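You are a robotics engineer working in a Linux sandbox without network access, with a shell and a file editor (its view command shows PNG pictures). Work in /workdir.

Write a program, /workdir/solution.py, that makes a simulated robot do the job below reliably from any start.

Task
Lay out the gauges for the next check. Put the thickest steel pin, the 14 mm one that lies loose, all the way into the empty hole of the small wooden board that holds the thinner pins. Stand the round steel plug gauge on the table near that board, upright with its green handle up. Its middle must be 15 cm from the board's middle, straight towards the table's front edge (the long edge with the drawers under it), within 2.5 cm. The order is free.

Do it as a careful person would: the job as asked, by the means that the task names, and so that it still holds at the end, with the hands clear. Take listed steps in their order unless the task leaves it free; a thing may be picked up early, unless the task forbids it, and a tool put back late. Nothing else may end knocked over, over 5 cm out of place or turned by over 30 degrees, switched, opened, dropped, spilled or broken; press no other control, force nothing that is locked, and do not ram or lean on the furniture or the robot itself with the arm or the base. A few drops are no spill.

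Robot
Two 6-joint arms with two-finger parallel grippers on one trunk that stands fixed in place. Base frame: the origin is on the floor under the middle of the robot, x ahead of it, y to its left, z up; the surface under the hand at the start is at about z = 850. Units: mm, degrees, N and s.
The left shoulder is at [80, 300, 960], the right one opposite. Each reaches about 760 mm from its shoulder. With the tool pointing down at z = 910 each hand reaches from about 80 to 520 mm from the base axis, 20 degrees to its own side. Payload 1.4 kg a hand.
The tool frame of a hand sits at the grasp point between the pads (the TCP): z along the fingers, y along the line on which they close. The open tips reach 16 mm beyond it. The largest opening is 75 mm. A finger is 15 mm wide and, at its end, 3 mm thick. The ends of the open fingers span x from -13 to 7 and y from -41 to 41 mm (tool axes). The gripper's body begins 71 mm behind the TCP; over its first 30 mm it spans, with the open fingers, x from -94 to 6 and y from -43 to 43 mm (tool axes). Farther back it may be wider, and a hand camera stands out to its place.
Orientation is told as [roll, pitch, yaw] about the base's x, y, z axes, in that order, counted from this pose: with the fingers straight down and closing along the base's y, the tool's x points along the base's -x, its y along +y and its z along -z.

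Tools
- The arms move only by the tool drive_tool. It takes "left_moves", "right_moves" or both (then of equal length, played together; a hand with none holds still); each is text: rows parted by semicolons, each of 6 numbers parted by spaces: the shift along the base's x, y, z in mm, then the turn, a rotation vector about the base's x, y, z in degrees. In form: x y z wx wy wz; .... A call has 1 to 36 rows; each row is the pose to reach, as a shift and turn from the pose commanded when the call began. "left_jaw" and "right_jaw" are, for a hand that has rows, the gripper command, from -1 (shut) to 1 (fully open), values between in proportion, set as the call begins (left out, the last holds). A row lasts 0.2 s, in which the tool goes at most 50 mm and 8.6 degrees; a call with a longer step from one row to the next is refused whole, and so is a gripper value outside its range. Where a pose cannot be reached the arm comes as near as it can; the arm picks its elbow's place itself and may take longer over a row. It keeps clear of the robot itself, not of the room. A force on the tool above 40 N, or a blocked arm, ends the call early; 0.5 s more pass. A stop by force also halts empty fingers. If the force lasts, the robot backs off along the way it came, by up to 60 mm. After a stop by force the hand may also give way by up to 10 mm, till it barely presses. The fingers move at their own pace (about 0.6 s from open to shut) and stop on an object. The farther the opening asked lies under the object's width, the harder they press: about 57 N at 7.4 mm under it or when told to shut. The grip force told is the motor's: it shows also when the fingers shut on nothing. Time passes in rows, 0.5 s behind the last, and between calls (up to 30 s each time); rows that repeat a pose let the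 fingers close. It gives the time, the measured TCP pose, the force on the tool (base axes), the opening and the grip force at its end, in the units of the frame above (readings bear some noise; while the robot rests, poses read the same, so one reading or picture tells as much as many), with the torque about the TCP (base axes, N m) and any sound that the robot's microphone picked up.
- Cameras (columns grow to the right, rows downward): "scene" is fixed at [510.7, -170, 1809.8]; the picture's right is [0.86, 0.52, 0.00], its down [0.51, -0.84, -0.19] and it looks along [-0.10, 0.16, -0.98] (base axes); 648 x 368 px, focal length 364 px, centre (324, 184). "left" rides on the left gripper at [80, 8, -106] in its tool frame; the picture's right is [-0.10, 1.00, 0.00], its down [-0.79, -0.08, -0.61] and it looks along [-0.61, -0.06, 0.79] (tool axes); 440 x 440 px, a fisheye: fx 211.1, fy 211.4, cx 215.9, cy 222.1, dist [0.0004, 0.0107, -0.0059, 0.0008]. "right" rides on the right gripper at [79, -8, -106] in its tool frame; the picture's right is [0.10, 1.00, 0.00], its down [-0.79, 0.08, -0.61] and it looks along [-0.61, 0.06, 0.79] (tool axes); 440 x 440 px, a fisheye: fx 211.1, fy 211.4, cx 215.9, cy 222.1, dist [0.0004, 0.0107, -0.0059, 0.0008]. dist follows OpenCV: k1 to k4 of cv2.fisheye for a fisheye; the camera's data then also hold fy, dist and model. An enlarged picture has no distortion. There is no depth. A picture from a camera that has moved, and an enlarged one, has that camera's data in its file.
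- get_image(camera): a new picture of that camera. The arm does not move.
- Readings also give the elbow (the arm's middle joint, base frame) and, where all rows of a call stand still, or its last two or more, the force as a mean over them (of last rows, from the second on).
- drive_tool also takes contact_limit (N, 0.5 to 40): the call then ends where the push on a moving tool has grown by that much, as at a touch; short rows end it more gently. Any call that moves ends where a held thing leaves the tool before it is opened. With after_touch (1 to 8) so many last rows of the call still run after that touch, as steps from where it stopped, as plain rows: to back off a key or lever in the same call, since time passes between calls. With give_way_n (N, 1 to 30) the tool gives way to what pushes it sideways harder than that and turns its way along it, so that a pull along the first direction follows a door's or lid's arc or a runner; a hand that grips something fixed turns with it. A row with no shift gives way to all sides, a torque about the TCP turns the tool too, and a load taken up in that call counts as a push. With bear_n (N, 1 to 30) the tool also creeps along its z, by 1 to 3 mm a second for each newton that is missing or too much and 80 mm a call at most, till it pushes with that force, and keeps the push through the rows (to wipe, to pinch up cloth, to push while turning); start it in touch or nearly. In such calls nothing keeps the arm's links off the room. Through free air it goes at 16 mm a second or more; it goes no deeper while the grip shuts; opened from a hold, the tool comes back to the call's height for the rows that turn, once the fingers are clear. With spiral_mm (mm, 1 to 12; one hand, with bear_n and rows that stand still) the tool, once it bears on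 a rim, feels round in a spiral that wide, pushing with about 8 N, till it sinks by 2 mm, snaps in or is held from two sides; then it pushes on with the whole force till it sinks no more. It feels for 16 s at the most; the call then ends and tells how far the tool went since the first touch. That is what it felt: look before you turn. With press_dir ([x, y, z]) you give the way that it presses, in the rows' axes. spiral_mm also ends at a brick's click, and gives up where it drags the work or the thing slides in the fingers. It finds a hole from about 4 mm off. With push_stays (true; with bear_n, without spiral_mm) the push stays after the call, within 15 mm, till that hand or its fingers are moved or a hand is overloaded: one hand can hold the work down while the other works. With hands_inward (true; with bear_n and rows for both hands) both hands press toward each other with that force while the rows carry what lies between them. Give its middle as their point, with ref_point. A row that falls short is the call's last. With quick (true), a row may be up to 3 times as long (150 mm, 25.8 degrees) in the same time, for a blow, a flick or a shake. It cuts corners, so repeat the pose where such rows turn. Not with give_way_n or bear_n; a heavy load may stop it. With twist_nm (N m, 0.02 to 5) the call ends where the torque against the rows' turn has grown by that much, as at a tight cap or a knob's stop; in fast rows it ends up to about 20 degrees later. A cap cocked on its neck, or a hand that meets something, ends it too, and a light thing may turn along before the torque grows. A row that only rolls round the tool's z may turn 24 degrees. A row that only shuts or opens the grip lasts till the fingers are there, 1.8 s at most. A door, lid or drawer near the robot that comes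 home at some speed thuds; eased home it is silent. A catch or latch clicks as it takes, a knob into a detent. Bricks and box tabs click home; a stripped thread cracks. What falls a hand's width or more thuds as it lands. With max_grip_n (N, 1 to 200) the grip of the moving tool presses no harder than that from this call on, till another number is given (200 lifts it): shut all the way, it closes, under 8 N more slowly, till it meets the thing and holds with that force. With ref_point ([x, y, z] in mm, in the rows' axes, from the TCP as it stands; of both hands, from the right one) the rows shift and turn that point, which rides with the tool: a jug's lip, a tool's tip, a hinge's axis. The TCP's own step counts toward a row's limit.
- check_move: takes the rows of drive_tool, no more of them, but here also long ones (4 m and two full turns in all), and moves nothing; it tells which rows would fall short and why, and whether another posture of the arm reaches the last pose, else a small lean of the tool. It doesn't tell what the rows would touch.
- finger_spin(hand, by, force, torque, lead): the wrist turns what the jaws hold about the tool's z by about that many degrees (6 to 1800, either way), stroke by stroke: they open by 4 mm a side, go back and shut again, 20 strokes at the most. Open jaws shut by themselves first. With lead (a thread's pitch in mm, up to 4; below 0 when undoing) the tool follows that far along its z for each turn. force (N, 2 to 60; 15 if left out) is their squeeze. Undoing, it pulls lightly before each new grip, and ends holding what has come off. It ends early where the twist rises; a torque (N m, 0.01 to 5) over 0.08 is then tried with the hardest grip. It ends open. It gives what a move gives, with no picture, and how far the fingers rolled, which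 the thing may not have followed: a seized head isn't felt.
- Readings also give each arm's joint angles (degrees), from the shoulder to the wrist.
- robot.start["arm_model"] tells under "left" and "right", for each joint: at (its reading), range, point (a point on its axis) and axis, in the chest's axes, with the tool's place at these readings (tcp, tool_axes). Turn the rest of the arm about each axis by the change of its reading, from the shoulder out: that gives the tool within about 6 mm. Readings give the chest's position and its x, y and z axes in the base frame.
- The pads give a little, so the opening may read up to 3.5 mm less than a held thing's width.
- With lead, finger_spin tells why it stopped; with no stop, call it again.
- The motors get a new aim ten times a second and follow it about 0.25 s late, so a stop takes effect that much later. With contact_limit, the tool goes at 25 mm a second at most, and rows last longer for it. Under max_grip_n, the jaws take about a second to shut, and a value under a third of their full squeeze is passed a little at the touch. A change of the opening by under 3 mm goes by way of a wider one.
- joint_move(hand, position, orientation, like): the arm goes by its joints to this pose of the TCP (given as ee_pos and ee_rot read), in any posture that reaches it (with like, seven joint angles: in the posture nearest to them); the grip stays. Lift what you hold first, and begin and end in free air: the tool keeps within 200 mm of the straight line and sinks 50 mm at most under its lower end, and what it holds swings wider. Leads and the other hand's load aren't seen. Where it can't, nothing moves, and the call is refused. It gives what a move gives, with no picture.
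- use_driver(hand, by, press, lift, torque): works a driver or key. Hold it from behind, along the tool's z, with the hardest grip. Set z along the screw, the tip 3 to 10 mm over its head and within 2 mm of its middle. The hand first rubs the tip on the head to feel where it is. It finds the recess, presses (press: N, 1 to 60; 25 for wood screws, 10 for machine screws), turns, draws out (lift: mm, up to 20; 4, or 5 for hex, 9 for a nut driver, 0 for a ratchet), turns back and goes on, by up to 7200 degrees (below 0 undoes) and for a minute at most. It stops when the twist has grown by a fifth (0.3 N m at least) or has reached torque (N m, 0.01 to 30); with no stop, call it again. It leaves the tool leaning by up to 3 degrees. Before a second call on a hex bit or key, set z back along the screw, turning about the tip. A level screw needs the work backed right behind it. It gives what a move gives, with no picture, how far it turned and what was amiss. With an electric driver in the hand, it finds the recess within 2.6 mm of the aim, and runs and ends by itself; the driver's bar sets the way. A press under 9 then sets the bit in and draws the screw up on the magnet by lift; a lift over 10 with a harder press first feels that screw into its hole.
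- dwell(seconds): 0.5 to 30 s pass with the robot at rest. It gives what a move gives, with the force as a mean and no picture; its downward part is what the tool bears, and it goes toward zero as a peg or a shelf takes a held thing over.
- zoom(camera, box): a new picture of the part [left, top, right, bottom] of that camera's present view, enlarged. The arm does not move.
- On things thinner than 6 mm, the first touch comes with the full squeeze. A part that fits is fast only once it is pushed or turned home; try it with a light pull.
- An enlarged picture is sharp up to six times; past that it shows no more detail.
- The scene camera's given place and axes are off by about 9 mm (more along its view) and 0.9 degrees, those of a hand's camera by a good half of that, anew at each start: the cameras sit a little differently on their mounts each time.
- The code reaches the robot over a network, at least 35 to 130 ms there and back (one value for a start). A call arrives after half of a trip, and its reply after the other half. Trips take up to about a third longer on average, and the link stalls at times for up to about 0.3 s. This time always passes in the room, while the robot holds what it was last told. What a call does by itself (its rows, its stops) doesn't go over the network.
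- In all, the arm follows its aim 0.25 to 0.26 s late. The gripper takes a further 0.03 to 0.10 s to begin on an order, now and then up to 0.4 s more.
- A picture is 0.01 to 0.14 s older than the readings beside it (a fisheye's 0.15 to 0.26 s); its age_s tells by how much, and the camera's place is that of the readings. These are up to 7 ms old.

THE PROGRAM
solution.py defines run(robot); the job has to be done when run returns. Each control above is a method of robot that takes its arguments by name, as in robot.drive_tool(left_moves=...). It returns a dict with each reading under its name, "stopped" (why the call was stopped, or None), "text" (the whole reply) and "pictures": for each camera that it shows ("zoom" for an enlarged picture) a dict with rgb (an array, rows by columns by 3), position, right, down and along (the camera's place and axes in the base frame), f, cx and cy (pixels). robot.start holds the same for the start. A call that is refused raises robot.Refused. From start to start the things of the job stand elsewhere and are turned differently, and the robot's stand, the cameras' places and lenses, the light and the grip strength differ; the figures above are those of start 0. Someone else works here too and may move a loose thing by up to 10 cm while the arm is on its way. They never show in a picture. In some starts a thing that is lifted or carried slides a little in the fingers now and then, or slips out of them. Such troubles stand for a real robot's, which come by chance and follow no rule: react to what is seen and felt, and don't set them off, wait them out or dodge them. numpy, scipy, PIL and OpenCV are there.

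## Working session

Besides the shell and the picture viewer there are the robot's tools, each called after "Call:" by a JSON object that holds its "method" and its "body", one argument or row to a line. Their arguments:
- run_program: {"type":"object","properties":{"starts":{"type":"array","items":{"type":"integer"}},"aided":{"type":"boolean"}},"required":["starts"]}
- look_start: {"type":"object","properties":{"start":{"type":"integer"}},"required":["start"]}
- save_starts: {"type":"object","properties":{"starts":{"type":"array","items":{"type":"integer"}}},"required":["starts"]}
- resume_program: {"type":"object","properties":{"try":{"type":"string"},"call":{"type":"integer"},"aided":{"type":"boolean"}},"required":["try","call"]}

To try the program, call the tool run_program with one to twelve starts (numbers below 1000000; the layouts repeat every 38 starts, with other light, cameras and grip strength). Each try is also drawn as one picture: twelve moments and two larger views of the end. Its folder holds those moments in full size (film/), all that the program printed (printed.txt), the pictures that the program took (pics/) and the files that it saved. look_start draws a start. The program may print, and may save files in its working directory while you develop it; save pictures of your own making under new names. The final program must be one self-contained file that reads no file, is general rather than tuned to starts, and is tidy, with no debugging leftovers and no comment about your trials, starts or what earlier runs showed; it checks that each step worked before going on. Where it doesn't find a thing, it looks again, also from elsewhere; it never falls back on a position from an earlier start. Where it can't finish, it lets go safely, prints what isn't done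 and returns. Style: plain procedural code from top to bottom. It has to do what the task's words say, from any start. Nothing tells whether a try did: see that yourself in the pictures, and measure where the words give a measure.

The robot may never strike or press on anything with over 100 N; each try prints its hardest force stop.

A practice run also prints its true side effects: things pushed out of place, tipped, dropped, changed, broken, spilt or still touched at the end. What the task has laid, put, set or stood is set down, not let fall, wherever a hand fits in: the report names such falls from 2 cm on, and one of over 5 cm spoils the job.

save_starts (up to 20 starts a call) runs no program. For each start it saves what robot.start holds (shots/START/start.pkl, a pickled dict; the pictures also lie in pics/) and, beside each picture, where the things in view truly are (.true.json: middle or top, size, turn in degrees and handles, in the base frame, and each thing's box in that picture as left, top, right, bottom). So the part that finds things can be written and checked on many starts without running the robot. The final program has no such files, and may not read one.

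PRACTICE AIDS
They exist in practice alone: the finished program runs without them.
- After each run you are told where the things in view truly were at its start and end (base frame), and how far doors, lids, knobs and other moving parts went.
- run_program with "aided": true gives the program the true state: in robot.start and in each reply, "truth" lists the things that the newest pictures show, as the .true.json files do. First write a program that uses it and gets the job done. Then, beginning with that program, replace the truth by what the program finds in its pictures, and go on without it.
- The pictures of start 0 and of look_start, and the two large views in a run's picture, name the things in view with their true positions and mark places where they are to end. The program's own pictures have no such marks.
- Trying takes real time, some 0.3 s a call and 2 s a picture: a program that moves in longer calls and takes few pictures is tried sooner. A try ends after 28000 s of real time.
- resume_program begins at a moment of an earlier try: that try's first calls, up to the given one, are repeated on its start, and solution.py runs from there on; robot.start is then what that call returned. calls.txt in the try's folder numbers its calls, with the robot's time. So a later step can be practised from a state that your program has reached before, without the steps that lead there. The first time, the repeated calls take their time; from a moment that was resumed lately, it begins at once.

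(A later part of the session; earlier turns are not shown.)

```bash
cd /workdir; python3 dev/digest.py "029*"; for d in runs/029*; do grep "level left" $d/notes.txt | sed -n '2p;$p' | tr '\n' ' ';  grep "level right" $d/notes.txt | sed -n '3p;$p' | tr '\n' ' '; echo; grep offset $d/notes.txt | cut -c1-70 | awk 'NR==1||/ (-4|-5|-6|-7|-8)[0-9]\./'; done
```

```text
== 029_start3 calibra: 86-91 confirm:board_and_hole 98-98 confirm:plug 4-84 confirm:pin 95-99 move_pl:plug 68-80 pick_pi:pin 23-92 hand_ov:pin_top 76-93 see_pin:pin 79-79
    L0.06 R11[ 60 -89 -0] !!22 STOPPED stopped in row 16 (right hand): the held thing left the tool; the commanded pose is L0.01 R31[ 26 -38 -0] !!42 STOPPED stopped in row 15 (right hand): the held thing left the tool; the commanded pose is L0.07 R50[-1 2 -0] grip('left',(1,1,8,0)) o57 o23 o3 o4 o1 Ldown 0.36 !!89 LAY right [390.5 -44.2 866.6] L-0.73 R102[-1 2 -0] grip('left',(1,1,15,0)) L-0.67 R122[-1 0 -1 ] grip('left',(1,1,15,0)) !!135 STOPPED stopped in row 9 (left hand): the held thing left the tool; the commanded pose is n L-0.7 R142[-1 2 -1] grip('left',(1,1,15,0)) !!155 STOPPED stopped in row 8 (left hand): the held thing left the tool; the commanded pose is n L-0.74 R161[-1 2 -0] grip('left',(1,1,15,0)) !!173 STOPPED stopped in row 7 (left hand): the held thing left the tool; the com ... [-1 2 -0] grip('left',(1,1,30,0)) L-0.75 R280[-1 0 -1 ] grip('left',(1,1,30,0)) L-0.72 R290[-1 0 -0] grip('left',(1,1,30,0)) L-0.73 R303[-1 0 -0] grip('left',(1,1,38,0)) L-0.71 R313[-1 0 -1 ] grip('left',(1,1,38,0)) END None [-1.8  2.7 -1. ]  TILT 90
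== 029_start11 calibra: 94-95 confirm:board_and_hole 80-95 confirm:plug 2-82 confirm:pin 99-99 move_pl:plug 75-85 pick_pi:pin 82-95 hand_ov:pin_top 75-93 see_pin:pin 76-85 see_boa:board_and_hole 83-84 see_pin:pin_top 78-91 see_boa:board 83-83
    L-0.03 R11[ 16 -245  -3] L-0.0 R21[ 91 -263  -2] L0.02 R41[-4 -3 -1] grip('left',(1,1,8,0)) o64 o23 o3 o2 Ldown 0.45 !!77 LAY right [370.9 143.5 866.6] L-0.68 R90[-4 -3 -1] grip('left',(1,1,8,0)) o63 o24 o4 o1 Ldown 0.01 t2,-12,71 t1,-7,8 t3,0,-2 t-4,0,-3 t-9,1,-19 t-5,1,-24 t-1,0,-22 END 22.16 [-1.2 -2.4 -1.6] held [18.3 -0.2  8.8] TILT 0
== 029_start20 calibra: 95-96 confirm:board_and_hole 26-83 confirm:plug 0-70 confirm:pin 11-95 move_pl:plug 11-88 pick_pi:pin 61-96 hand_ov:pin_top 41-88 see_pin:pin 72-82 see_boa:board_and_hole 85-87 see_pin:pin_top 66-87 see_boa:board 84-84
    L-0.01 R12[ -32 -180  3] L-0.01 R26[ -52 -264  3] !!37 STOPPED stopped in row 19 (right hand): the held thing left the tool; the commanded pose is L-0.02 R46[ -27 -131  2] L-0.02 R66[1 4 1] grip('left',(1,1,8,0)) L0.0 R86[1 4 1] grip('left',(1,1,8,0)) o50 o25 o2 Ldown 0.37 !!119 LAY right [365.5 139.  866.6] L-0.44 R132[1 4 2 ] grip('left',(1,1,8,0)) !!145 STOPPED stopped in row 7 (left hand): the held thing left the tool; the commanded pose is n L-0.03 R156[1 4 1] grip('left',(1,1,8,0)) !!169 STOPPED stopped in row 9 (left hand): the held thing left the tool; the commanded pose is n L-0.03 R176[1 4 1] grip('left',(1,1,8,0)) !!189 SOUND heard: thud !!190 STOPPED stopped in row 1 (left hand): the held thing left the tool; the commanded pose is n L0.79 R197[1 4 2 ] grip('left',(1,-1,22,0)) ! ... ip('left',(1,-1,8,0)) o58 o22 !!269 LAY left [411.9 157.2 866.7] L0.64 R284[0 4 2 ] grip('left',(1,-1,8,0)) o42 o24 o1 Ldown 0.02 t-31,7,85 t1,-0,10 t4,-0,-1 t-4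,1,-4 t-8,1,-14 t-5,1,-23 t-1,-0,-22 END 22.24 [3.9 6.6 1.9] held [23.6 -0.7 14.6] TILT 0
== 029_start25 calibra: 88-94 confirm:board_and_hole 19-74 confirm:plug 3-76 confirm:pin 16-81 move_pl:plug 24-79 pick_pi:pin 73-98 hand_ov:pin_top 72-93 see_pin:pin 63-80 see_boa:board_and_hole 80-89 see_pin:pin_top 63-83 see_boa:board 79-79
    L-0.01 R14[ 131 -256  -1] L-0.01 R30[ 66 -288  -2] !!41 STOPPED stopped in row 14 (right hand): the held thing left the tool; the commanded pose is L0.01 R52[ 65 -288  -2] !!63 STOPPED stopped in row 17 (right hand): the held thing left the tool; the commanded pose is L0.0 R74[ 40 -233  -1] L-0.01 R94[ 2 -3 -2] grip('left',(1,1,8,0)) !!107 SOUND heard: thud !!107 STOPPED stopped in row 27 (left hand): the held thing left the tool; the commanded pose is L0.74 R118[ 2 -3 -2] grip('left',(1,-1,8,0)) !!130 STOPPED stopped in row 9 (left hand): the held thing left the tool; the commanded pose is n L0.73 R142[ 2 -3 -2] grip('left',(1,-1,8,0)) o51 o27 o1 Ldown 0.02 t-56,4,81 t4,-1,14 t4,1,-0 t-3,1,-4 t-8,2,-15 t-5,1,-21 t-1,-1,-22 END 21.68 [ 6.1 -0.3 -2.3] held [16.2  1.3 11.3] TILT 0
 48 level left [ 0.   0.  -1.6] [ 1.6 -1.1  0. ]  97 level left [ 0.   0.  -1.7] [ 2.  -1.2  0. ]  30 level right [  0.    0.  -10.4] [11.   0.  -0.1] 148 level right [  0.    0.  -11.8] [10.5  0.2 -0.7] 
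 60 offset [-15.4  23.3 -57.9] [-1.2  0.4  0.3]
109 offset [-13.4  25.5 -55.5] [-0.7  0.3  0.2]
 73 level left [0.  0.  0.1] [-0.1  0.   0. ] 291 level left [ 0.   0.  -0.1] [-1.   0.5 -0.2]  32 level right [ 0.   0.  -1.1] [ 1.7  1.  -1.2] 339 level right [ 0.   0.  -2.7] [ 1.2  1.  -0.9] 
105 offset [ -9.5   4.4 -49.4] [0.1 0.8 0.2]
262 offset [ 35.5   1.2 -45.5] [-2.4 -3.  -2.1]
303 offset [ -3.    5.9 -41.8] [1.3 1.4 1. ]
101 level left [0. 0. 1.] [-0.7  0.2  0. ] 149 level left [ 0.   0.  -0.2] [0.6 0.9 0. ]  36 level right [0.  0.  3.5] [-2.4  1.6 -2. ] 198 level right [0.  0.  0.1] [-2.8  1.7 -2.3] 
162 offset [  6.8 -17.6 -47.6] [-1.6 -1.7 -1.2]
 57 level left [0.  0.  2.6] [-4.9  1.7 -0. ] 294 level left [   0.     0.  -122.7] [-28.1  13.   -1.4]  20 level right [0.  0.  1.4] [-0.6 -1.7  2.2]  40 level right [ 0.   0.  -0.1] [-0.9 -1.6  2. ] 
 69 offset [-16.6  12.1 -52.9] [0.  0.3 0.1]
```

```bash
cd /workdir; awk '$1>=176' runs/029_start3/notes.txt | grep "level left\|fit pin\|ROUND\|STOPPED\|TRUE" | cut -c1-118 | sed -n '1,48p'; cat dev/fits.py | head -20
```

```text
176 TRUE pin [385.0, -39.0, 857.0] yaw -121.0 tilt 90; plug [478.0, 82.0, 912.0] yaw 16.0 tilt 0
180 fit pin [364.9 -53.5 856.5] d [ 0.2 -0.5  1.2] [ 0.  -0.2  0. ] seen 0.98
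181 ROUND 16 plug off [-1.8  0.  -0.8] spot [456.5  67.7 849.2]
185 fit pin [408.8 -52.  900.2] d [23.4 43.7 37.2] [ 3.3  2.  -0. ] seen 0.55
185 level left [  0.   0. -55.] [-14.8   6.   -0.2]
188 fit pin [431.8 -51.8 858.9] d [12.1  1.9  4.4] [ 0.   1.8 -0. ] seen 0.35
190 TRUE pin [385.0, -39.0, 857.0] yaw -121.0 tilt 90; plug [478.0, 82.0, 912.0] yaw 16.0 tilt 0
193 fit pin [364.9 -53.5 856.5] d [ 0.9 -0.5 -1.5] [ 0.  -0.2  0. ] seen 0.98
194 ROUND 15 plug off [-1.9  0.1 -0.8] spot [456.4  67.7 849.2]
198 fit pin [437.1 -54.3 856.8] d [35.7  0.2 62.8] [ 5.1  3.3 -0. ] seen 0.6
200 TRUE pin [385.0, -39.0, 857.0] yaw -121.0 tilt 90; plug [478.0, 82.0, 912.0] yaw 16.0 tilt 0
204 fit pin [364.9 -53.5 856.6] d [ 0.9 -0.4 -1.5] [ 0.  -0.2  0. ] seen 0.98
205 ROUND 14 plug off [-1.8  2.8 -1.2] spot [456.5  67.8 848.8]
209 fit pin [437.2 -54.2 857.2] d [35.9  0.6 62.8] [ 5.5  3.4 -0. ] seen 0.61
211 TRUE pin [385.0, -39.0, 857.0] yaw -121.0 tilt 90; plug [478.0, 82.0, 912.0] yaw 16.0 tilt 0
214 fit pin [364.9 -53.5 856.4] d [ 1.9 -0.6  0.2] [-0.  -0.3 -0. ] seen 0.98
215 ROUND 13 plug off [-1.8  0.  -0.9] spot [456.5  67.7 849.1]
219 fit pin [435.5 -53.4 858.7] d [35.7  2.3 61. ] [ 5.6  3.4 -0. ] seen 0.58
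219 level left [  0.    0.  -71.8] [-19.9   8.4  -0.5]
222 fit pin [458.8 -67.2 855.8] d [-1.1 -1.2 -3.1] [-0.5 -3.2 -0. ] seen 0.23
224 TRUE pin [385.0, -39.0, 857.0] yaw -121.0 tilt 90; plug [478.0, 82.0, 912.0] yaw 16.0 tilt 0
227 fit pin [364.9 -53.5 856.4] d [ 1.9 -0.6  0.2] [-0.  -0.2 -0. ] seen 0.98
228 ROUND 12 plug off [-1.8  0.1 -0.9] spot [456.5  67.7 849.1]
232 fit pin [436.1 -57.4 877.5] d [32.6 21.1 63.5] [ 5.7  4.9 -0. ] seen 0.55
234 TRUE pin [385.0, -39.0, 857.0] yaw -121.0 tilt 90; plug [478.0, 82.0, 912.0] yaw 16.0 tilt 0
237 fit pin [364.9 -53.5 856.4] d [ 1.9 -0.6  0.2] [-0.  -0.2 -0. ] seen 0.98
238 ROUND 11 plug off [-1.8  2.7 -0.9] spot [456.5  67.7 849.1]
242 fit pin [435.3 -56.9 878.6] d [32.5 22.2 62.5] [ 5.6  5.  -0. ] seen 0.53
244 TRUE pin [385.0, -39.0, 857.0] yaw -121.0 tilt 90; plug [478.0, 82.0, 912.0] yaw 16.0 tilt 0
248 fit pin [364.9 -53.5 856.4] d [ 1.9 -0.6  0.2] [-0.  -0.3 -0. ] seen 0.98
249 ROUND 10 plug off [-1.8  2.8 -1.1] spot [456.5  67.7 848.9]
253 fit pin [432.5 -56.2 881. ] d [31.8 24.6 59.8] [ 3.7  4.8 -0. ] seen 0.53
255 TRUE pin [385.0, -39.0, 857.0] yaw -121.0 tilt 90; plug [478.0, 82.0, 912.0] yaw 16.0 tilt 0
258 fit pin [364.9 -53.6 856.7] d [ 0.9 -0.3 -1.5] [-0.  -0.2  0. ] seen 1.0
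259 ROUND 9 plug off [-1.8  0.1 -1. ] spot [456.5  67.7 849. ]
263 fit pin [432.8 -55.4 882. ] d [32.6 25.4 59.7] [ 3.9  4.8 -0. ] seen 0.54
265 TRUE pin [385.0, -39.0, 857.0] yaw -121.0 tilt 90; plug [478.0, 82.0, 912.0] yaw 16.0 tilt 0
268 fit pin [364.9 -53.5 856.4] d [ 1.9 -0.6  0.2] [-0.  -0.2 -0. ] seen 0.98
269 ROUND 8 plug off [-1.8  2.6 -0.7] spot [456.5  67.6 849.3]
273 fit pin [434.3 -56.2 879.7] d [32.7 23.3 61.3] [ 4.1  4.7 -0. ] seen 0.54
275 TRUE pin [385.0, -39.0, 857.0] yaw -121.0 tilt 90; plug [478.0, 82.0, 912.0] yaw 16.0 tilt 0
279 fit pin [364.9 -53.5 856.4] d [ 1.9 -0.6  0.2] [-0.  -0.2 -0. ] seen 0.98
280 ROUND 7 plug off [-1.8  0.1 -1. ] spot [456.5  67.7 849. ]
284 fit pin [431.8 -55.  882.1] d [32.5 25.7 58.6] [ 3.9  4.8 -0. ] seen 0.54
286 TRUE pin [385.0, -39.0, 857.0] yaw -121.0 tilt 90; plug [478.0, 82.0, 912.0] yaw 16.0 tilt 0
289 fit pin [364.9 -53.5 856.4] d [ 1.9 -0.6  0.2] [-0.  -0.2 -0. ] seen 0.98
290 ROUND 6 plug off [-1.8  0.1 -0.9] spot [456.5  67.7 849.1]
294 fit pin [432.1 -55.3 877.8] d [32.3 21.4 59. ] [ 9.1  5.3 -0. ] seen 0.56
import sys; from show import *
run=sys.argv[1]; sel=sys.argv[2]; cols=int(sys.argv[3]) if len(sys.argv)>3 else 4; s=float(sys.argv[4]) if len(sys.argv)>4 else 1
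ims=[]
for run in run.split(','):
    L=load(run); F=pickle.load(open('/workdir/runs/'+run+'/fits.pkl','rb'))
    for e,c,p in pics(L):
        fs=[f for f in F if f['n']==e['n']]; n=e['n']; name=' '.join(f['name'] for f in fs); stack=e['stack']; seen=min([f['seen'] for f in fs] or [1]); cam=e['kw'].get('camera',c)
        if not eval(sel): continue
        im=cv2.resize((255*(p['rgb']/255.)**.75).astype('u1'),None,fx=s,fy=s,interpolation=cv2.INTER_CUBIC if s>1 else cv2.INTER_AREA)
        for f in fs:
            for px,col,st in zip(f['px'],[(0,120,255),(255,0,0)],(3,1)):
                for u,v in np.clip(px[::st],-99,2000): cv2.circle(im,(int(((u+.5)*s-.5)*16),int(((v+.5)*s-.5)*16)),14,col,-1,cv2.LINE_AA,4)
        ims.append((im,'%s:%d '%(run[9:],n)+' '.join('%.2f'%f['seen'] for f in fs)))
sheet(ims[:24],cols); print(len(ims))
```

```bash
cd /workdir; ls; wc -l src/*; cat src/a_head.py src/b_arm.py
```

```text
__pycache__
dev
pics
runs
shots
solution.py
src
src_v1
src_v2
src_v3
src_v4
start0
summ.py
   81 src/a_head.py
  168 src/b_arm.py
  170 src/c_fit.py
  161 src/d_survey.py
  270 src/e_job.py
  162 src/f_insert.py
 1012 total
"""Lay out the gauges: the plug gauge goes in front of the board, the loose 14 mm pin into the board's empty hole.

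Things are found by fitting their outlines to the pictures. The right hand carries the plug gauge. The left hand
picks the pin up and passes it to the right hand, which can reach the hole with the pin upright, label up.
Lengths are in mm and forces in N. A pose is a place and a matrix whose columns are the axes.
"""
from itertools import product

import cv2
import numpy as np
from scipy.spatial.transform import Rotation

TABLE = 850.0
PLUG_DISTANCE, PLUG_SLACK = 150.0, 12.0
WORK_AREA = 380.0  # the radius round the board in which the pin is looked for
PIN_RADIUS, PIN_HALF, PIN_WEIGHT = 7.0, 35.0, 0.83
LABEL = (17.0, 29.0)  # from the pin's middle to the edges of its label
DISC_RADIUS, DISC_HEIGHT, HANDLE_RADIUS, PLUG_HEIGHT, PLUG_WEIGHT = 37.0, 23.0, 10.7, 125.0, 9.5
BOARD_HALF, BOARD_ROUNDING = np.array([25.0, 85.0, 15.0]), 1.5
HOLE, HOLE_RADIUS, HOLE_DEPTH = np.array([0.0, -64.0, 0.0]), 7.1, 22.0

UP = np.array([0.0, 0.0, 1.0])
TOOL_DOWN = np.diag([-1.0, 1.0, -1.0])
JOINTS = [0, 1, 3, 4, 5, 6]
MARGINS = np.radians([3, 3, 35, 3, 18, 3])  # kept from the joints' ends; a straight elbow or a folded wrist is hard to steer
STIFFNESS = np.array([80.0, 80.0, 80.0, 10.0, 10.0, 10.0])  # N m per radian
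STICTION = np.radians([0.18, 0.5, 0.5, 0.35, 0.18, 0.18])
HOLE_PITCH = 65.0  # degrees between straight down and the fingers that hold the pin upright
FAINT = 1.5  # grey levels per pixel at which an edge begins to count
GRID = np.stack(np.meshgrid(np.arange(220, 860, 2.0), np.arange(-460, 520, 2.0), indexing='ij'), -1)

STATE = {}


# Geometry

def unit(vectors):
    return vectors / np.linalg.norm(vectors, axis=-1, keepdims=True)


def distance(a, b):
    """The distance between two places, seen from above."""
    return np.linalg.norm(a[..., :2] - b[..., :2], axis=-1)


def rotation(vector):
    return cv2.Rodrigues(np.asarray(vector, float))[0]


def turn_between(start, end):
    return Rotation.from_matrix(end @ start.T).as_rotvec()


def align(start, end):
    """The least rotation that takes one direction to another."""
    axis = np.cross(start, end)
    sine = np.linalg.norm(axis)
    return rotation(axis * np.arctan2(sine, start @ end) / max(sine, 1e-9))


def upright(yaw):
    return rotation(np.radians(yaw) * UP)


def lying(yaw):
    """The axes of a pin on the table: z along it, y up."""
    return upright(yaw)[:, [1, 2, 0]]


def end_for_end(place, axes):
    return place, axes * [-1, 1, -1]


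def attitude(pitch, yaw, roll=0.0):
    """The tool's axes with the fingers raised by pitch from straight down, towards yaw, and rolled about themselves."""
    return Rotation.from_euler('yz', [-pitch, yaw], degrees=True).as_matrix() @ TOOL_DOWN @ upright(roll)


def heading(direction):
    return np.degrees(np.arctan2(direction[1], direction[0]))


# The arms

def bearing(hand, place):
    return heading(place - STATE['arm_model'][hand]['point'][0])


def forward(hand, joints, corrected=True):
    """The tool's pose and the Jacobian at these joint readings, corrected by what the hand's camera has shown."""
    model, (offsets, shift) = STATE['arm_model'][hand], STATE[hand + ' error'] if corrected else (0, 0)
    axes, shift = np.array(STATE['chest axes'], float).T, np.array(STATE['chest position'], float) + shift
    lines = []
    for angle, index in zip(joints + offsets, JOINTS):
        axis, point = unit(np.array(model['axis'][index])), np.array(model['point'][index])
        lines.append((axes @ axis, axes @ point + shift))
        turn = rotation(axis * (angle - np.radians(model['at'][index])))
        shift = shift + axes @ (point - turn @ point)
        axes = axes @ turn
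    place = axes @ np.array(model['tcp']) + shift
    directions, points = np.array(lines).transpose(1, 0, 2)
    return place, axes @ np.array(model['tool_axes']).T, np.vstack([np.cross(directions, place - points).T, directions.T])


def inverse(hand, place, axes, joints=None, margins=MARGINS, corrected=True):
    """The joint readings nearest to a pose, sought from these or from a plain posture, and by how much they miss it."""
    model = STATE['arm_model'][hand]
    if joints is None:
        joints = np.radians(np.r_[model['axis'][0][2] * bearing(hand, place), np.array(model['at'])[JOINTS[1:]]])
    low, high = np.radians(np.array(model['range'])[JOINTS]).T
    low, high, weight = low + margins, high - margins, np.array([1, 1, 1, 200, 200, 200.0])
    joints = np.clip(joints, low, high)
    for _ in range(60):
        now, now_axes, jacobian = forward(hand, joints, corrected)
        miss, scaled = weight * np.r_[place - now, turn_between(now_axes, axes)], weight[:, None] * jacobian
        scaled[:, np.where(miss @ scaled < 0, joints <= low, joints >= high)] = 0
        step = np.linalg.solve(scaled.T @ scaled + (100 * np.linalg.norm(miss) + 1) * np.eye(6), miss @ scaled)
        joints = np.clip(joints + step, low, high)
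        if np.abs(step).max() < 1e-4:
            break
    return joints, np.linalg.norm(miss)


def joints_now(hand):
    axes = Rotation.from_euler('xyz', STATE[hand + '_ee_rot'], degrees=True).as_matrix() @ TOOL_DOWN
    return inverse(hand, STATE[hand + '_ee_pos'], axes, np.radians(STATE[hand + '_joint angles'])[JOINTS], 0, False)[0]


def tool_pose(hand):
    return forward(hand, joints_now(hand))[:2]


def in_tool(hand, place, axes):
    now, now_axes = tool_pose(hand)
    return (place - now) @ now_axes, now_axes.T @ axes


def from_tool(hand, held):
    now, now_axes = tool_pose(hand)
    return now + now_axes @ held[0], now_axes @ held[1]


def level(hand, place, axes, up, known):
    """Correct the wrist's readings so that a thing the hand sees stands level at its known height or place; gives the thing's pose."""
    seen, up, (offsets, shift) = in_tool(hand, place, axes), up @ axes, STATE[hand + ' error']
    for _ in range(3):
        tilt = np.cross(from_tool(hand, seen)[1] @ up, UP)
        offsets[3:] += np.linalg.pinv(forward(hand, joints_now(hand))[2][3:5, 3:]) @ tilt[:2]
    place = from_tool(hand, seen)[0]
    shift += known - place if np.ndim(known) else (known - place[2]) * UP
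    dbg('level', hand, shift, np.degrees(offsets[3:]))
    return from_tool(hand, seen)


def reachable(hand, *poses):
    joints = None
    for pose in poses:
        joints, miss = inverse(hand, *pose, joints)
        if miss > 1:
            return False
    return True


def leading(hand, joints, load, lead):
    """The pose to command so that the soft arm comes to rest at these joint readings under this load."""
    levers = forward(hand, joints)[2][2]
    return forward(hand, joints + 0.001 * levers * load / STIFFNESS + lead, False)[:2]


def stations_along(hand, joints, path):
    """The path from the present posture, with a load at each station; a wide turn goes the way round that the wrist can."""
    stations = [forward(hand, joints)[:2] + (STATE[hand + ' load'],)]
    for place, axes, *load in path:
        start, start_axes, start_load = stations[-1]
        if np.linalg.norm(turn_between(start_axes, axes)) > np.radians(100):
            first, last = inverse(hand, start, start_axes)[0], inverse(hand, place, axes)[0]
            stations += [(start + part * (place - start), forward(hand, first + part * (last - first))[1], start_load) for part in (1 / 3, 2 / 3)]
        stations.append((place, axes, load[0] if load else start_load))
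    return stations


def send(robot, hand, rows, **options):
    options[hand + '_moves'] = '; '.join(' '.join('%.2f' % value for value in row) for row in rows)
    try:
        STATE.update(robot.drive_tool(**options))
    except robot.Refused:
        dbg('REFUSED')
        return False
    return not STATE['stopped'] and 'out of reach' not in STATE['text']


def move(robot, hand, path, speed=25.0, wiggle=0.0, **options):
    """Go through stations (place, axes) or (place, axes, load) at about speed mm a row; False if it was stopped.

    A load is the weight that the hand bears from there on. Below zero the hand presses down instead.
    """
    lead, joints = STATE[hand + ' lead'], STATE[hand + ' aim'] if STATE[hand + ' load'] < 0 else joints_now(hand)
    stations = stations_along(hand, joints, path)
    spans = [max(np.linalg.norm((b[0] - a[0]) * [1, 1, 1.6]) / speed + abs(b[2] - a[2]) / 2.5,
                 np.linalg.norm(turn_between(a[1], b[1])) / np.radians(min(5.5, speed / 2)), 1e-3)
             for a, b in zip(stations, stations[1:])]
    marks = np.r_[0, np.cumsum(spans)]
    share = np.linspace(0, 1, int(max(marks[-1] * 1.25, 3)) + 2)[1:]
    aims = [leading(hand, joints, stations[0][2], lead)]
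    for row, mark in enumerate(marks[-1] * np.minimum(0.6 * share + 0.2 * (1 - np.cos(np.pi * share)), 1)):
        leg = np.searchsorted(marks, mark) - 1
        part = (mark - marks[leg]) / spans[leg]
        (a, a_axes, a_load), (b, b_axes, b_load) = stations[leg:leg + 2]
        following = inverse(hand, a + part * (b - a), rotation(part * turn_between(a_axes, b_axes)) @ a_axes, joints)[0]
        lead, joints = np.clip(lead + 8 * (following - joints), -STICTION, STICTION), following
        sway = np.eye(6)[4] * np.radians(wiggle) * (1, 1, -1, -1)[row % 4] * (row < len(share) - 2)
        (last, last_axes), (place, axes) = aims[-1], leading(hand, joints, a_load + part * (b_load - a_load), lead + sway)
        turn = turn_between(last_axes, axes)
        pieces = int(max(np.linalg.norm(place - last) / 48, np.linalg.norm(turn) / np.radians(8.2))) + 1
        aims += [(last + k * (place - last), rotation(k * turn) @ last_axes) for k in np.arange(1, pieces + 1) / pieces]
    for first in range(0, len(aims) - 1, 36):
        origin, origin_axes = aims[first]
        rows = [np.r_[place - origin, np.degrees(turn_between(origin_axes, axes))] for place, axes in aims[first + 1:first + 37]]
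        if not send(robot, hand, rows, **options):
            STATE[hand + ' load'], STATE[hand + ' lead'] = 0.0, np.zeros(6)
            return False
    STATE[hand + ' load'], STATE[hand + ' aim'] = stations[-1][2], joints
    STATE[hand + ' lead'] = lead if stations[-1][2] < 0 else np.clip(lead + joints - joints_now(hand), -STICTION, STICTION)
    dbg('move', hand, path[-1][0], 'miss', path[-1][0] - tool_pose(hand)[0], np.degrees(turn_between(tool_pose(hand)[1], path[-1][1])))
    return True


def jaws(hand, opening):
    return {hand + '_jaw': min(opening / 37.5 - 1, 1.0)}


def set_jaws(robot, hand, opening):
    send(robot, hand, np.zeros((1, 6)), **jaws(hand, opening))
    dbg('jaws', hand, STATE[hand + '_finger_gap'])


def holds(hand, width):
    return abs(STATE[hand + '_finger_gap'] - (width - 1)) < 3


def park(robot, hand, place=(300, 370, 1090), pitch=35, yaw=15):
    """Lift the hand over everything on the table and take it to its own side."""
    side = 1 if hand == 'left' else -1
    now, axes = tool_pose(hand)
    goal = np.array(place) * [1.0, side, 1]
    if np.linalg.norm(goal - now) > 60:
        above = now + max(1050 - now[2], 0) * UP - 30 * upright(bearing(hand, now))[:, 0]
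        move(robot, hand, [(above, axes, 0.0), (goal, attitude(pitch, side * yaw))])
```

```bash
cd /workdir; cat src/c_fit.py src/d_survey.py
```

```text
# Outlines, in a thing's own frame and as seen from an eye in that frame

def stroke(points, inner, eye, rounding=0.0):
    """An edge as rows of a point and the outward normal of the plane in which the eye sees it."""
    normals = unit(np.cross(np.gradient(points, axis=0), points - eye))
    normals *= np.sign(np.sum(normals * (points - inner), 1))[:, None]
    return np.c_[points + rounding * normals, normals]


def line(start, end, count):
    return np.linspace(start, end, 2 * count + 1)[1::2]


def ring(radius, height, first, last, count):
    angles = line(first, last, count)
    return np.c_[radius * np.cos(angles), radius * np.sin(angles), np.full(count, height)]


def cylinder(eye, radius, low, high, rounding, sides, ends):
    """The outline of a cylinder round z; sides and ends give the number of points on each part."""
    facing, half = np.arctan2(eye[1], eye[0]), np.arccos(min(radius / np.hypot(eye[0], eye[1]), 1))
    strokes = [np.zeros((0, 6))]
    for angle in (facing - half, facing + half) if half > 0.3 else ():
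        foot = radius * np.array([np.cos(angle), np.sin(angle), 0])
        strokes.append(stroke(line(foot + (low + 2) * UP, foot + (high - 2) * UP, sides), (low + high) / 2 * UP, eye))
    for height, seen, count in ((low + rounding, eye[2] < low, ends[0]), (high - rounding, eye[2] > high, ends[1])):
        if count and (seen or half > 0.3):
            arc = (facing + half, facing + 2 * np.pi - half) if seen else (facing - half, facing + half)
            strokes.append(stroke(ring(radius - rounding, height, *arc, count), (low + high) / 2 * UP, eye, rounding))
    return np.vstack(strokes)


def pin_outline(eye):
    return cylinder(eye, PIN_RADIUS, -PIN_HALF, PIN_HALF, 0.9, 24, (14, 14))


def pin_top_outline(eye):
    return cylinder(eye, PIN_RADIUS, -8, PIN_HALF, 0.9, 20, (0, 16))


def plug_outline(eye):
    rim = stroke(ring(DISC_RADIUS - 0.5, DISC_HEIGHT, 0, 2 * np.pi, 50), DISC_HEIGHT * UP, eye)
    return np.vstack([rim, cylinder(eye, DISC_RADIUS, 0, DISC_HEIGHT, 1.0, 6, (20, 0)),
                      cylinder(eye, HANDLE_RADIUS, DISC_HEIGHT, PLUG_HEIGHT, 0.0, 24, (0, 14))])


def board_outline(eye):
    core, middle, strokes = BOARD_HALF - BOARD_ROUNDING, -BOARD_HALF[2] * UP, []
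    for along in range(3):
        for signs in ((-1, -1), (-1, 1), (1, -1), (1, 1)):
            start, end = core * np.insert(signs, along, -1), core * np.insert(signs, along, 1)
            faces = np.delete((eye - middle - start) * np.sign(start) > BOARD_ROUNDING, along)
            if faces.sum() == 1:
                strokes.append(stroke(middle + line(start, end, int(core[along] / 3) + 4), middle, eye, BOARD_ROUNDING))
    return np.vstack(strokes)


def board_and_hole_outline(eye):
    return np.vstack([board_outline(eye), stroke(ring(HOLE_RADIUS, 0, 0, 2 * np.pi, 30) + HOLE, HOLE, eye)])


def finger_outline(eye, gap):
    strokes = []
    for side in (-1, 1):
        corners = np.array([[-21.8, 0, -4], [-5, 0, 16], [5, 2, 16], [6, 6.5, -14]]) * [1, side, 1] + [0, side * gap / 2, 0]
        strokes += [stroke(line(a, b, count), corners.mean(0), eye) for a, b, count in zip(corners, corners[1:], (16, 6, 16))]
    return np.vstack(strokes)


# Fitting an outline to a picture

def project(camera, points):
    offset = np.asarray(points, float) - camera['position']
    depth = np.maximum(offset @ camera['along'], 1e-3)
    return np.stack([camera['cx'] - 0.5 + camera['f'] * (offset @ camera['right']) / depth,
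                     camera['cy'] - 0.5 + camera['f'] * (offset @ camera['down']) / depth], -1)


def slopes(rgb):
    """The change of colour to the right and downward."""
    colour = cv2.cvtColor(rgb, cv2.COLOR_RGB2Lab) * np.float32([1, 1.5, 1.5])
    return np.array(np.gradient(cv2.GaussianBlur(colour, (0, 0), 1.1), axis=(1, 0)))


def sharp_slopes(picture, background):
    """The slopes without the soft edges of shadows, and without the edges that the background picture has too."""
    found = slopes(picture['rgb'])
    strength = np.linalg.norm(found, axis=(0, 3)) + 1e-3
    kept = cv2.morphologyEx(strength, cv2.MORPH_TOPHAT, cv2.getStructuringElement(cv2.MORPH_ELLIPSE, (9, 9)))
    if background:
        gain = np.median((picture['rgb'] + 1.0) / (background['rgb'] + 1.0))
        before = slopes(cv2.convertScaleAbs(background['rgb'], alpha=gain))
        for shift in np.mgrid[-2:3, -2:3].reshape(2, -1).T:
            kept = np.minimum(kept, np.linalg.norm(found - np.roll(before, shift, (1, 2)), axis=(0, 3)))
    return found * (kept / strength)[..., None]


def edge_field(right, down):
    """Edge directions as doubled angles, of length 1 on clear edges and near 0 on faint ones."""
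    strength = (right ** 2 + down ** 2).sum(2)
    doubled = np.dstack([(right ** 2 - down ** 2).sum(2), (2 * right * down).sum(2)])
    return doubled / (strength + FAINT ** 2)[..., None]


def search(picture, field, outline, place, axes, spread, random):
    """The pose near the guess whose outline lies best on the picture's edges, from coarse to fine, and some close to it."""
    edges = outline((picture['position'] - place) @ axes)
    scale = picture['f'] / ((place - picture['position']) @ picture['along'])
    lever = np.c_[edges[:, 3:], np.cross(edges[:, :3], edges[:, 3:])] * spread * scale
    grip = lever.T @ lever / len(lever)
    poses = random.normal(size=(5000, 6))
    for blur in np.geomspace(np.clip(np.sqrt(grip.trace()) / 5, 2, 9), 1.2, 6):
        sharp = np.pad(cv2.GaussianBlur(field, (0, 0), blur) - cv2.GaussianBlur(field, (0, 0), 3 * blur), ((1, 1), (1, 1), (0, 0)))
        turns = (axes @ Rotation.from_rotvec(poses[:, 3:] * spread[3:]).as_matrix()).transpose(0, 2, 1)
        pixels = project(picture, edges[:, :3] @ turns + (place + (poses[:, :3] * spread[:3]) @ axes.T)[:, None])
        columns, rows = np.clip(np.rint(pixels) + 1, 0, np.array(sharp.shape[1::-1]) - 1).astype(int).transpose(2, 0, 1)
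        normals = edges[:, 3:] @ turns
        doubled = (normals @ picture['right'] + 1j * (normals @ picture['down'])) ** 2
        score = np.mean(sharp[rows, columns, 0] * doubled.real + sharp[rows, columns, 1] * doubled.imag, 1)
        best = poses[np.argsort(-score * np.exp(-np.sum(poses ** 2, 1) / 150))[:60]]
        step = np.linalg.cholesky(np.linalg.inv(grip / blur ** 2 + 4 * np.eye(6)))
        poses = np.vstack([best, np.repeat(best, 30, 0) + random.normal(size=(1800, 6)) @ step.T * 0.7])
    nearby = random.normal(size=(2, 6)) @ np.linalg.cholesky(np.linalg.inv(grip / 16 + 4 * np.eye(6))).T
    return (best[0] + np.vstack([np.zeros(6), nearby, -nearby])) * spread


def refine(picture, right, down, outline, place, axes, spread, pose):
    """Least squares on the edges found across the outline; also the share of the outline that was seen."""
    for reach in (6, 5, 4, 3, 3, 3):
        now, now_axes = place + axes @ pose[:3], axes @ rotation(pose[3:])
        edges = outline((picture['position'] - now) @ now_axes)
        arms, normals = edges[:, :3] @ now_axes.T, edges[:, 3:] @ now_axes.T
        across = np.c_[normals @ picture['right'], normals @ picture['down']]
        size = np.linalg.norm(across, axis=1) * ((now + arms - picture['position']) @ picture['along']) / picture['f']
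        across, steps = unit(across), np.arange(-reach - 1, reach + 1.1, 0.5)
        profile = 0
        for slide in (-2, 0, 2):
            spots = (project(picture, now + arms) + slide * across[:, ::-1] * [1, -1])[:, None] + steps[:, None] * across[:, None]
            dx, dy = (cv2.remap(slope, spots.astype(np.float32), None, cv2.INTER_CUBIC) for slope in (right, down))
            profile = profile + (dx * across[:, 0, None, None] + dy * across[:, 1, None, None]) / 3
        profile = np.linalg.norm(profile, axis=2)
        before, middle, after = profile[:, :-2], profile[:, 1:-1], profile[:, 2:]
        peaks = (middle > before) & (middle >= after) & (middle > np.maximum(0.4 * middle.max(1, keepdims=True), 0.7 * FAINT))
        pick = np.arange(len(peaks)), np.argmax(peaks * np.arange(1, peaks.shape[1] + 1), 1)
        bend = np.minimum(before[pick] - 2 * middle[pick] + after[pick], -1e-6)
        offset = steps[pick[1] + 1] + 0.25 * np.clip((before[pick] - after[pick]) / bend, -1, 1)
        clear = peaks[pick] * middle[pick] ** 2 / (middle[pick] ** 2 + FAINT ** 2)
        lever = np.c_[normals @ axes, np.cross(arms, normals) @ axes] / size[:, None]
        change = np.zeros(6)
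        for _ in range(4):
            agree = clear / (1 + ((offset - lever @ change) / (reach / 4)) ** 2)
            change = np.linalg.solve(lever.T @ (lever * agree[:, None]) / 4 + np.diag(spread ** -2), lever.T @ (agree * offset) / 4 - pose / spread ** 2)
        pose = pose + change
    seen = np.mean(clear * (np.abs(offset - lever @ change) < 1.5))
    return place + axes @ pose[:3], axes @ rotation(pose[3:]), seen


def fit(picture, outline, place, axes, shift, turn, background=None):
    """Fit a thing whose guessed pose is uncertain by shift (mm) and turn (degrees) along its own axes.

    Gives its place, its axes and the share of its outline that the picture shows.
    """
    spread, random = np.r_[shift, np.radians(turn)], np.random.default_rng(0)
    right, down = sharp_slopes(picture, background)
    poses = np.vstack([np.zeros(6)] + [search(picture, edge_field(right, down), outline, place, axes, spread, random) for _ in range(3)])
    best = max((refine(picture, right, down, outline, place, axes, spread, pose) for pose in poses), key=lambda result: result[2])
    note_fit(picture, outline, place, axes, best)
    return best


# Finding the things

def look(robot, camera, points, margin):
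    """An enlarged picture of these points and a margin round them."""
    lens, view = STATE['lenses'][camera], {}
    if camera != 'scene':
        STATE.update(robot.dwell(seconds=0.5))
        place, axes = tool_pose(camera)
        view = {key: axes @ value + (place if key == 'position' else 0) for key, value in STATE[camera + ' mount'].items()}
    offsets = np.array(points) - {**lens, **view}['position']
    x, y, z = (offsets @ {**lens, **view}[key] for key in ('right', 'down', 'along'))
    stretch = 1 / z if camera == 'scene' else np.arctan2(np.hypot(x, y), z) / np.hypot(x, y)
    pixels = lens['f'] * np.c_[x, y] * stretch[:, None] + [lens['cx'], lens['cy']]
    pad, size = margin * lens['f'] / np.linalg.norm(offsets.mean(0)), np.array(lens['rgb'].shape[1::-1])
    box = np.r_[np.clip(pixels.min(0) - pad, 0, size - 20), np.clip(pixels.max(0) + pad, 20, size)]
    return {**robot.zoom(camera=camera, box=[int(value) for value in box])['pictures']['zoom'], **view}


def calibrate(robot, hand):
    """Find where the hand's camera sits from the fingertips that it sees."""
    (place, axes), lens = tool_pose(hand), STATE['lenses'][hand]
    STATE[hand + ' mount'] = {key: (lens[key] - (place if key == 'position' else 0)) @ axes for key in ('position', 'right', 'down', 'along')}
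    picture = look(robot, hand, [place + axes @ [5, y, z] for y in (-45, 45) for z in (16, -20)], 14)
    place, axes = tool_pose(hand)
    fingers, _, seen = fit(picture, lambda eye: finger_outline(eye, STATE[hand + '_finger_gap']), place, axes, [6] * 3, [0.01] * 3)
    if seen > 0.6:
        STATE[hand + ' mount']['position'] -= (fingers - place) @ axes


def top_view(picture, height):
    """The picture laid out on the level grid at that height over the table."""
    pixels = project(picture, np.dstack([GRID, np.full(GRID.shape[:2], TABLE + height)]))
    return cv2.remap(picture['rgb'], pixels.astype(np.float32), None, cv2.INTER_CUBIC, borderMode=cv2.BORDER_REPLICATE)


def patches(picture, height, hues, saturation):
    """Patches of one colour as (middle, long side, short side, heading of the long side)."""
    view = cv2.GaussianBlur(top_view(picture, height), (0, 0), 1).astype(np.float32) + 8
    hue, strength, _ = cv2.split(cv2.cvtColor(view / np.median(view[80:240], (0, 1)), cv2.COLOR_RGB2HSV))
    mask = np.uint8((hue > hues[0]) & (hue < hues[1]) & (strength > saturation))
    mask = cv2.morphologyEx(cv2.morphologyEx(mask, cv2.MORPH_CLOSE, np.ones((5, 5))), cv2.MORPH_OPEN, np.ones((3, 3)))
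    found = []
    for contour in cv2.findContours(mask, cv2.RETR_EXTERNAL, cv2.CHAIN_APPROX_NONE)[0]:
        middle, sides, angle = cv2.minAreaRect(np.float32(GRID[contour[:, 0, 1], contour[:, 0, 0]]))
        found.append((np.array(middle), max(sides), min(sides), angle + 90 * (sides[1] > sides[0])))
    return found


def board_guesses(picture):
    wood = sorted(patches(picture, 20, (5, 45), 0.25), key=lambda patch: abs(patch[1] - 175) + abs(patch[2] - 55))
    return [(np.r_[middle, TABLE + 2 * BOARD_HALF[2]], upright(angle % 180 - 90)) for middle, _, _, angle in wood[:3]]


def plug_guesses(picture, board):
    """The handle's top is at the far end of a narrow green patch."""
    green = sorted(patches(picture, PLUG_HEIGHT, (90, 175), 0.2), key=lambda patch: abs(patch[2] - 22) + distance(patch[0], board) / 30)
    return [(np.r_[middle + unit(middle - picture['position'][:2]) * (length - width) / 2, TABLE], np.eye(3)) for middle, length, width, _ in green[:4]]


def pin_guesses(picture, things):
    """Short straight bars on the free table top, the clearest first."""
    field = edge_field(*slopes(top_view(picture, PIN_RADIUS))[::-1])
    x, y = np.mgrid[-64:65:2, -64:65:2]
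    yaws, scores = np.arange(0, 180, 10), []
    for yaw in np.radians(yaws):
        along, across = np.abs(x * np.cos(yaw) + y * np.sin(yaw)), np.abs(y * np.cos(yaw) - x * np.sin(yaw))
        bar, ends, beside = (along < 33) & (across < 9), (abs(along - 52) < 10) & (across < 9), (along < 33) & (abs(across - 19) < 5)
        kernel = bar / bar.sum() - ends / ends.sum() - 0.5 * beside / beside.sum()
        scores.append(cv2.filter2D(np.maximum(field @ [-np.cos(2 * yaw), -np.sin(2 * yaw)], 0), -1, kernel))
    spots = np.dstack([GRID, np.full(GRID.shape[:2], TABLE + PIN_RADIUS)])
    free = (clearance(spots, things) > 3) & (edge_clearance(spots, things) > 5) & (distance(spots, things['board'][0]) < WORK_AREA)
    score, best, guesses = np.max(scores, 0) * free, np.argmax(scores, 0), []
    for _ in range(5):
        spot = np.unravel_index(np.argmax(score), score.shape)
        guesses.append((spots[spot], lying(yaws[best[spot]])))
        score[distance(spots, spots[spot]) < 30] = -1
    return guesses


def label_contrast(picture, place, axes):
    """How clearly the picture shows both edges of the label at the end of the pin that z points to."""
    eye = (picture['position'] - place) @ axes
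    facing = np.arctan2(eye[1], eye[0])
    surface = np.array([ring(PIN_RADIUS, height, facing - 1.1, facing + 1.1, 30) for height in np.arange(LABEL[0] - 4, LABEL[1] + 4.1, 0.5)])
    grey = cv2.remap(np.float32(picture['rgb']).mean(2), np.float32(project(picture, place + surface @ axes.T)), None, cv2.INTER_LINEAR)
    brightness = np.log(cv2.blur(grey, (5, 2)) + 20)
    steps = brightness[4:] - brightness[:-4]
    return max(np.minimum(sign * steps[:13], -sign * steps[-13:]).max() for sign in (1, -1))


def towards_label(picture, pin):
    """A lying pin's pose with z towards its label. A hidden label is taken to be on the side where it was last expected."""
    lead = label_contrast(picture, *pin) - label_contrast(picture, *end_for_end(*pin))
    if (lead if abs(lead) > 0.2 else pin[1][:, 2] @ STATE['label side']) < 0:
        pin = end_for_end(*pin)
    STATE['label side'] = pin[1][:, 2]
    dbg('LABEL', lead, STATE['label side'])
    return pin


def front_edge(picture, board):
    """The first long straight edge between the board and the robot: a point on it and the way out over it."""
    contrast = np.linalg.norm(slopes(top_view(picture, 0))[1], axis=2)
    rows, columns = np.flatnonzero(GRID[:, 0, 0] < board[0] - 120), np.flatnonzero(np.abs(GRID[0, :, 1] - board[1]) < 260)
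    yaws = np.arange(-15, 15.1, 0.25)
    slants = np.tan(np.radians(yaws))[:, None, None] * (columns - columns.mean())
    lines = np.median(contrast[np.maximum(np.rint(rows[:, None] - slants), 0).astype(int), columns], 2)
    last = np.flatnonzero(lines.max(0) > 0.4 * lines.max())[-1]
    yaw = yaws[np.argmax(lines[:, max(last - 4, 0):last + 1].max(1))]
    return np.array([GRID[last, 0, 0], board[1], TABLE]), -upright(yaw)[:, 0]


def confirm(robot, camera, guesses, outline, size, shift, turn, enough):
    """The fitted pose of the guess that enlarged pictures bear out best, or None."""
    best = None
    for place, axes in guesses:
        *pose, seen = fit(look(robot, camera, [place], size), outline, place, axes, shift, turn)
        if seen > 0.75:
            return pose
        if seen > enough:
            best, enough = pose, seen
    return best


def overview(robot, camera):
    if camera == 'scene':
        return robot.get_image(camera=camera)['pictures'][camera]
    return look(robot, camera, [(x, y, TABLE) for x in (360, 700) for y in (-230, 230)], 0)


def survey(robot, camera, things, with_pin):
    """Add what this camera finds: the board together with the plug gauge and the table's front edge, and the loose pin."""
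    picture, (shift, height, tilt) = overview(robot, camera), (6, 3, 0.5) if camera == 'scene' else (12, 15, 4)
    truth()
    board = confirm(robot, camera, board_guesses(picture), board_and_hole_outline, 120, [shift, shift, height], [tilt, tilt, 3], 0.42)
    if board and camera != 'scene':
        board = level(camera, *board, board[1][:, 2], things['board'][0] if things else TABLE + 2 * BOARD_HALF[2])
        picture, height, tilt = overview(robot, camera), 5, 1
    if board and not things:
        plug = confirm(robot, camera, plug_guesses(picture, board[0]), plug_outline, 100, [2 * shift, 2 * shift, height], [tilt, tilt, 0.01], 0.45)
        if plug:
            edge, out = front_edge(picture, board[0])
            things.update(board=board, plug=plug[0], edge=edge, out=out)
    if things and with_pin:
        pin = confirm(robot, camera, pin_guesses(picture, things), pin_outline, 60, [shift, height, shift + 2], [tilt, 6, 0.01], 0.6)
        if pin:
            things['pin'] = towards_label(look(robot, camera, [pin[0]], 60), pin)
    dbg('SURVEY', camera, *['%s %s' % (key, value[0] if key in ('board', 'pin') else value) for key, value in things.items()])


def find_things(robot, with_pin):
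    """Look from above with the hands out of the way, then with the hands elsewhere, then through the hands' cameras."""
    things = {}
    for camera, resting in (('scene', ()), ('scene', ((220, 480, 1140), 40, 45)), ('left', ()), ('right', ())):
        for hand in sorted(('left', 'right'), key=lambda hand: hand == camera):
            park(robot, hand, *(((330, 170, 1150), 38, -22) if hand == camera else resting))
        survey(robot, camera, things, with_pin)
        if things and ('pin' in things or not with_pin):
            break
    return things
```

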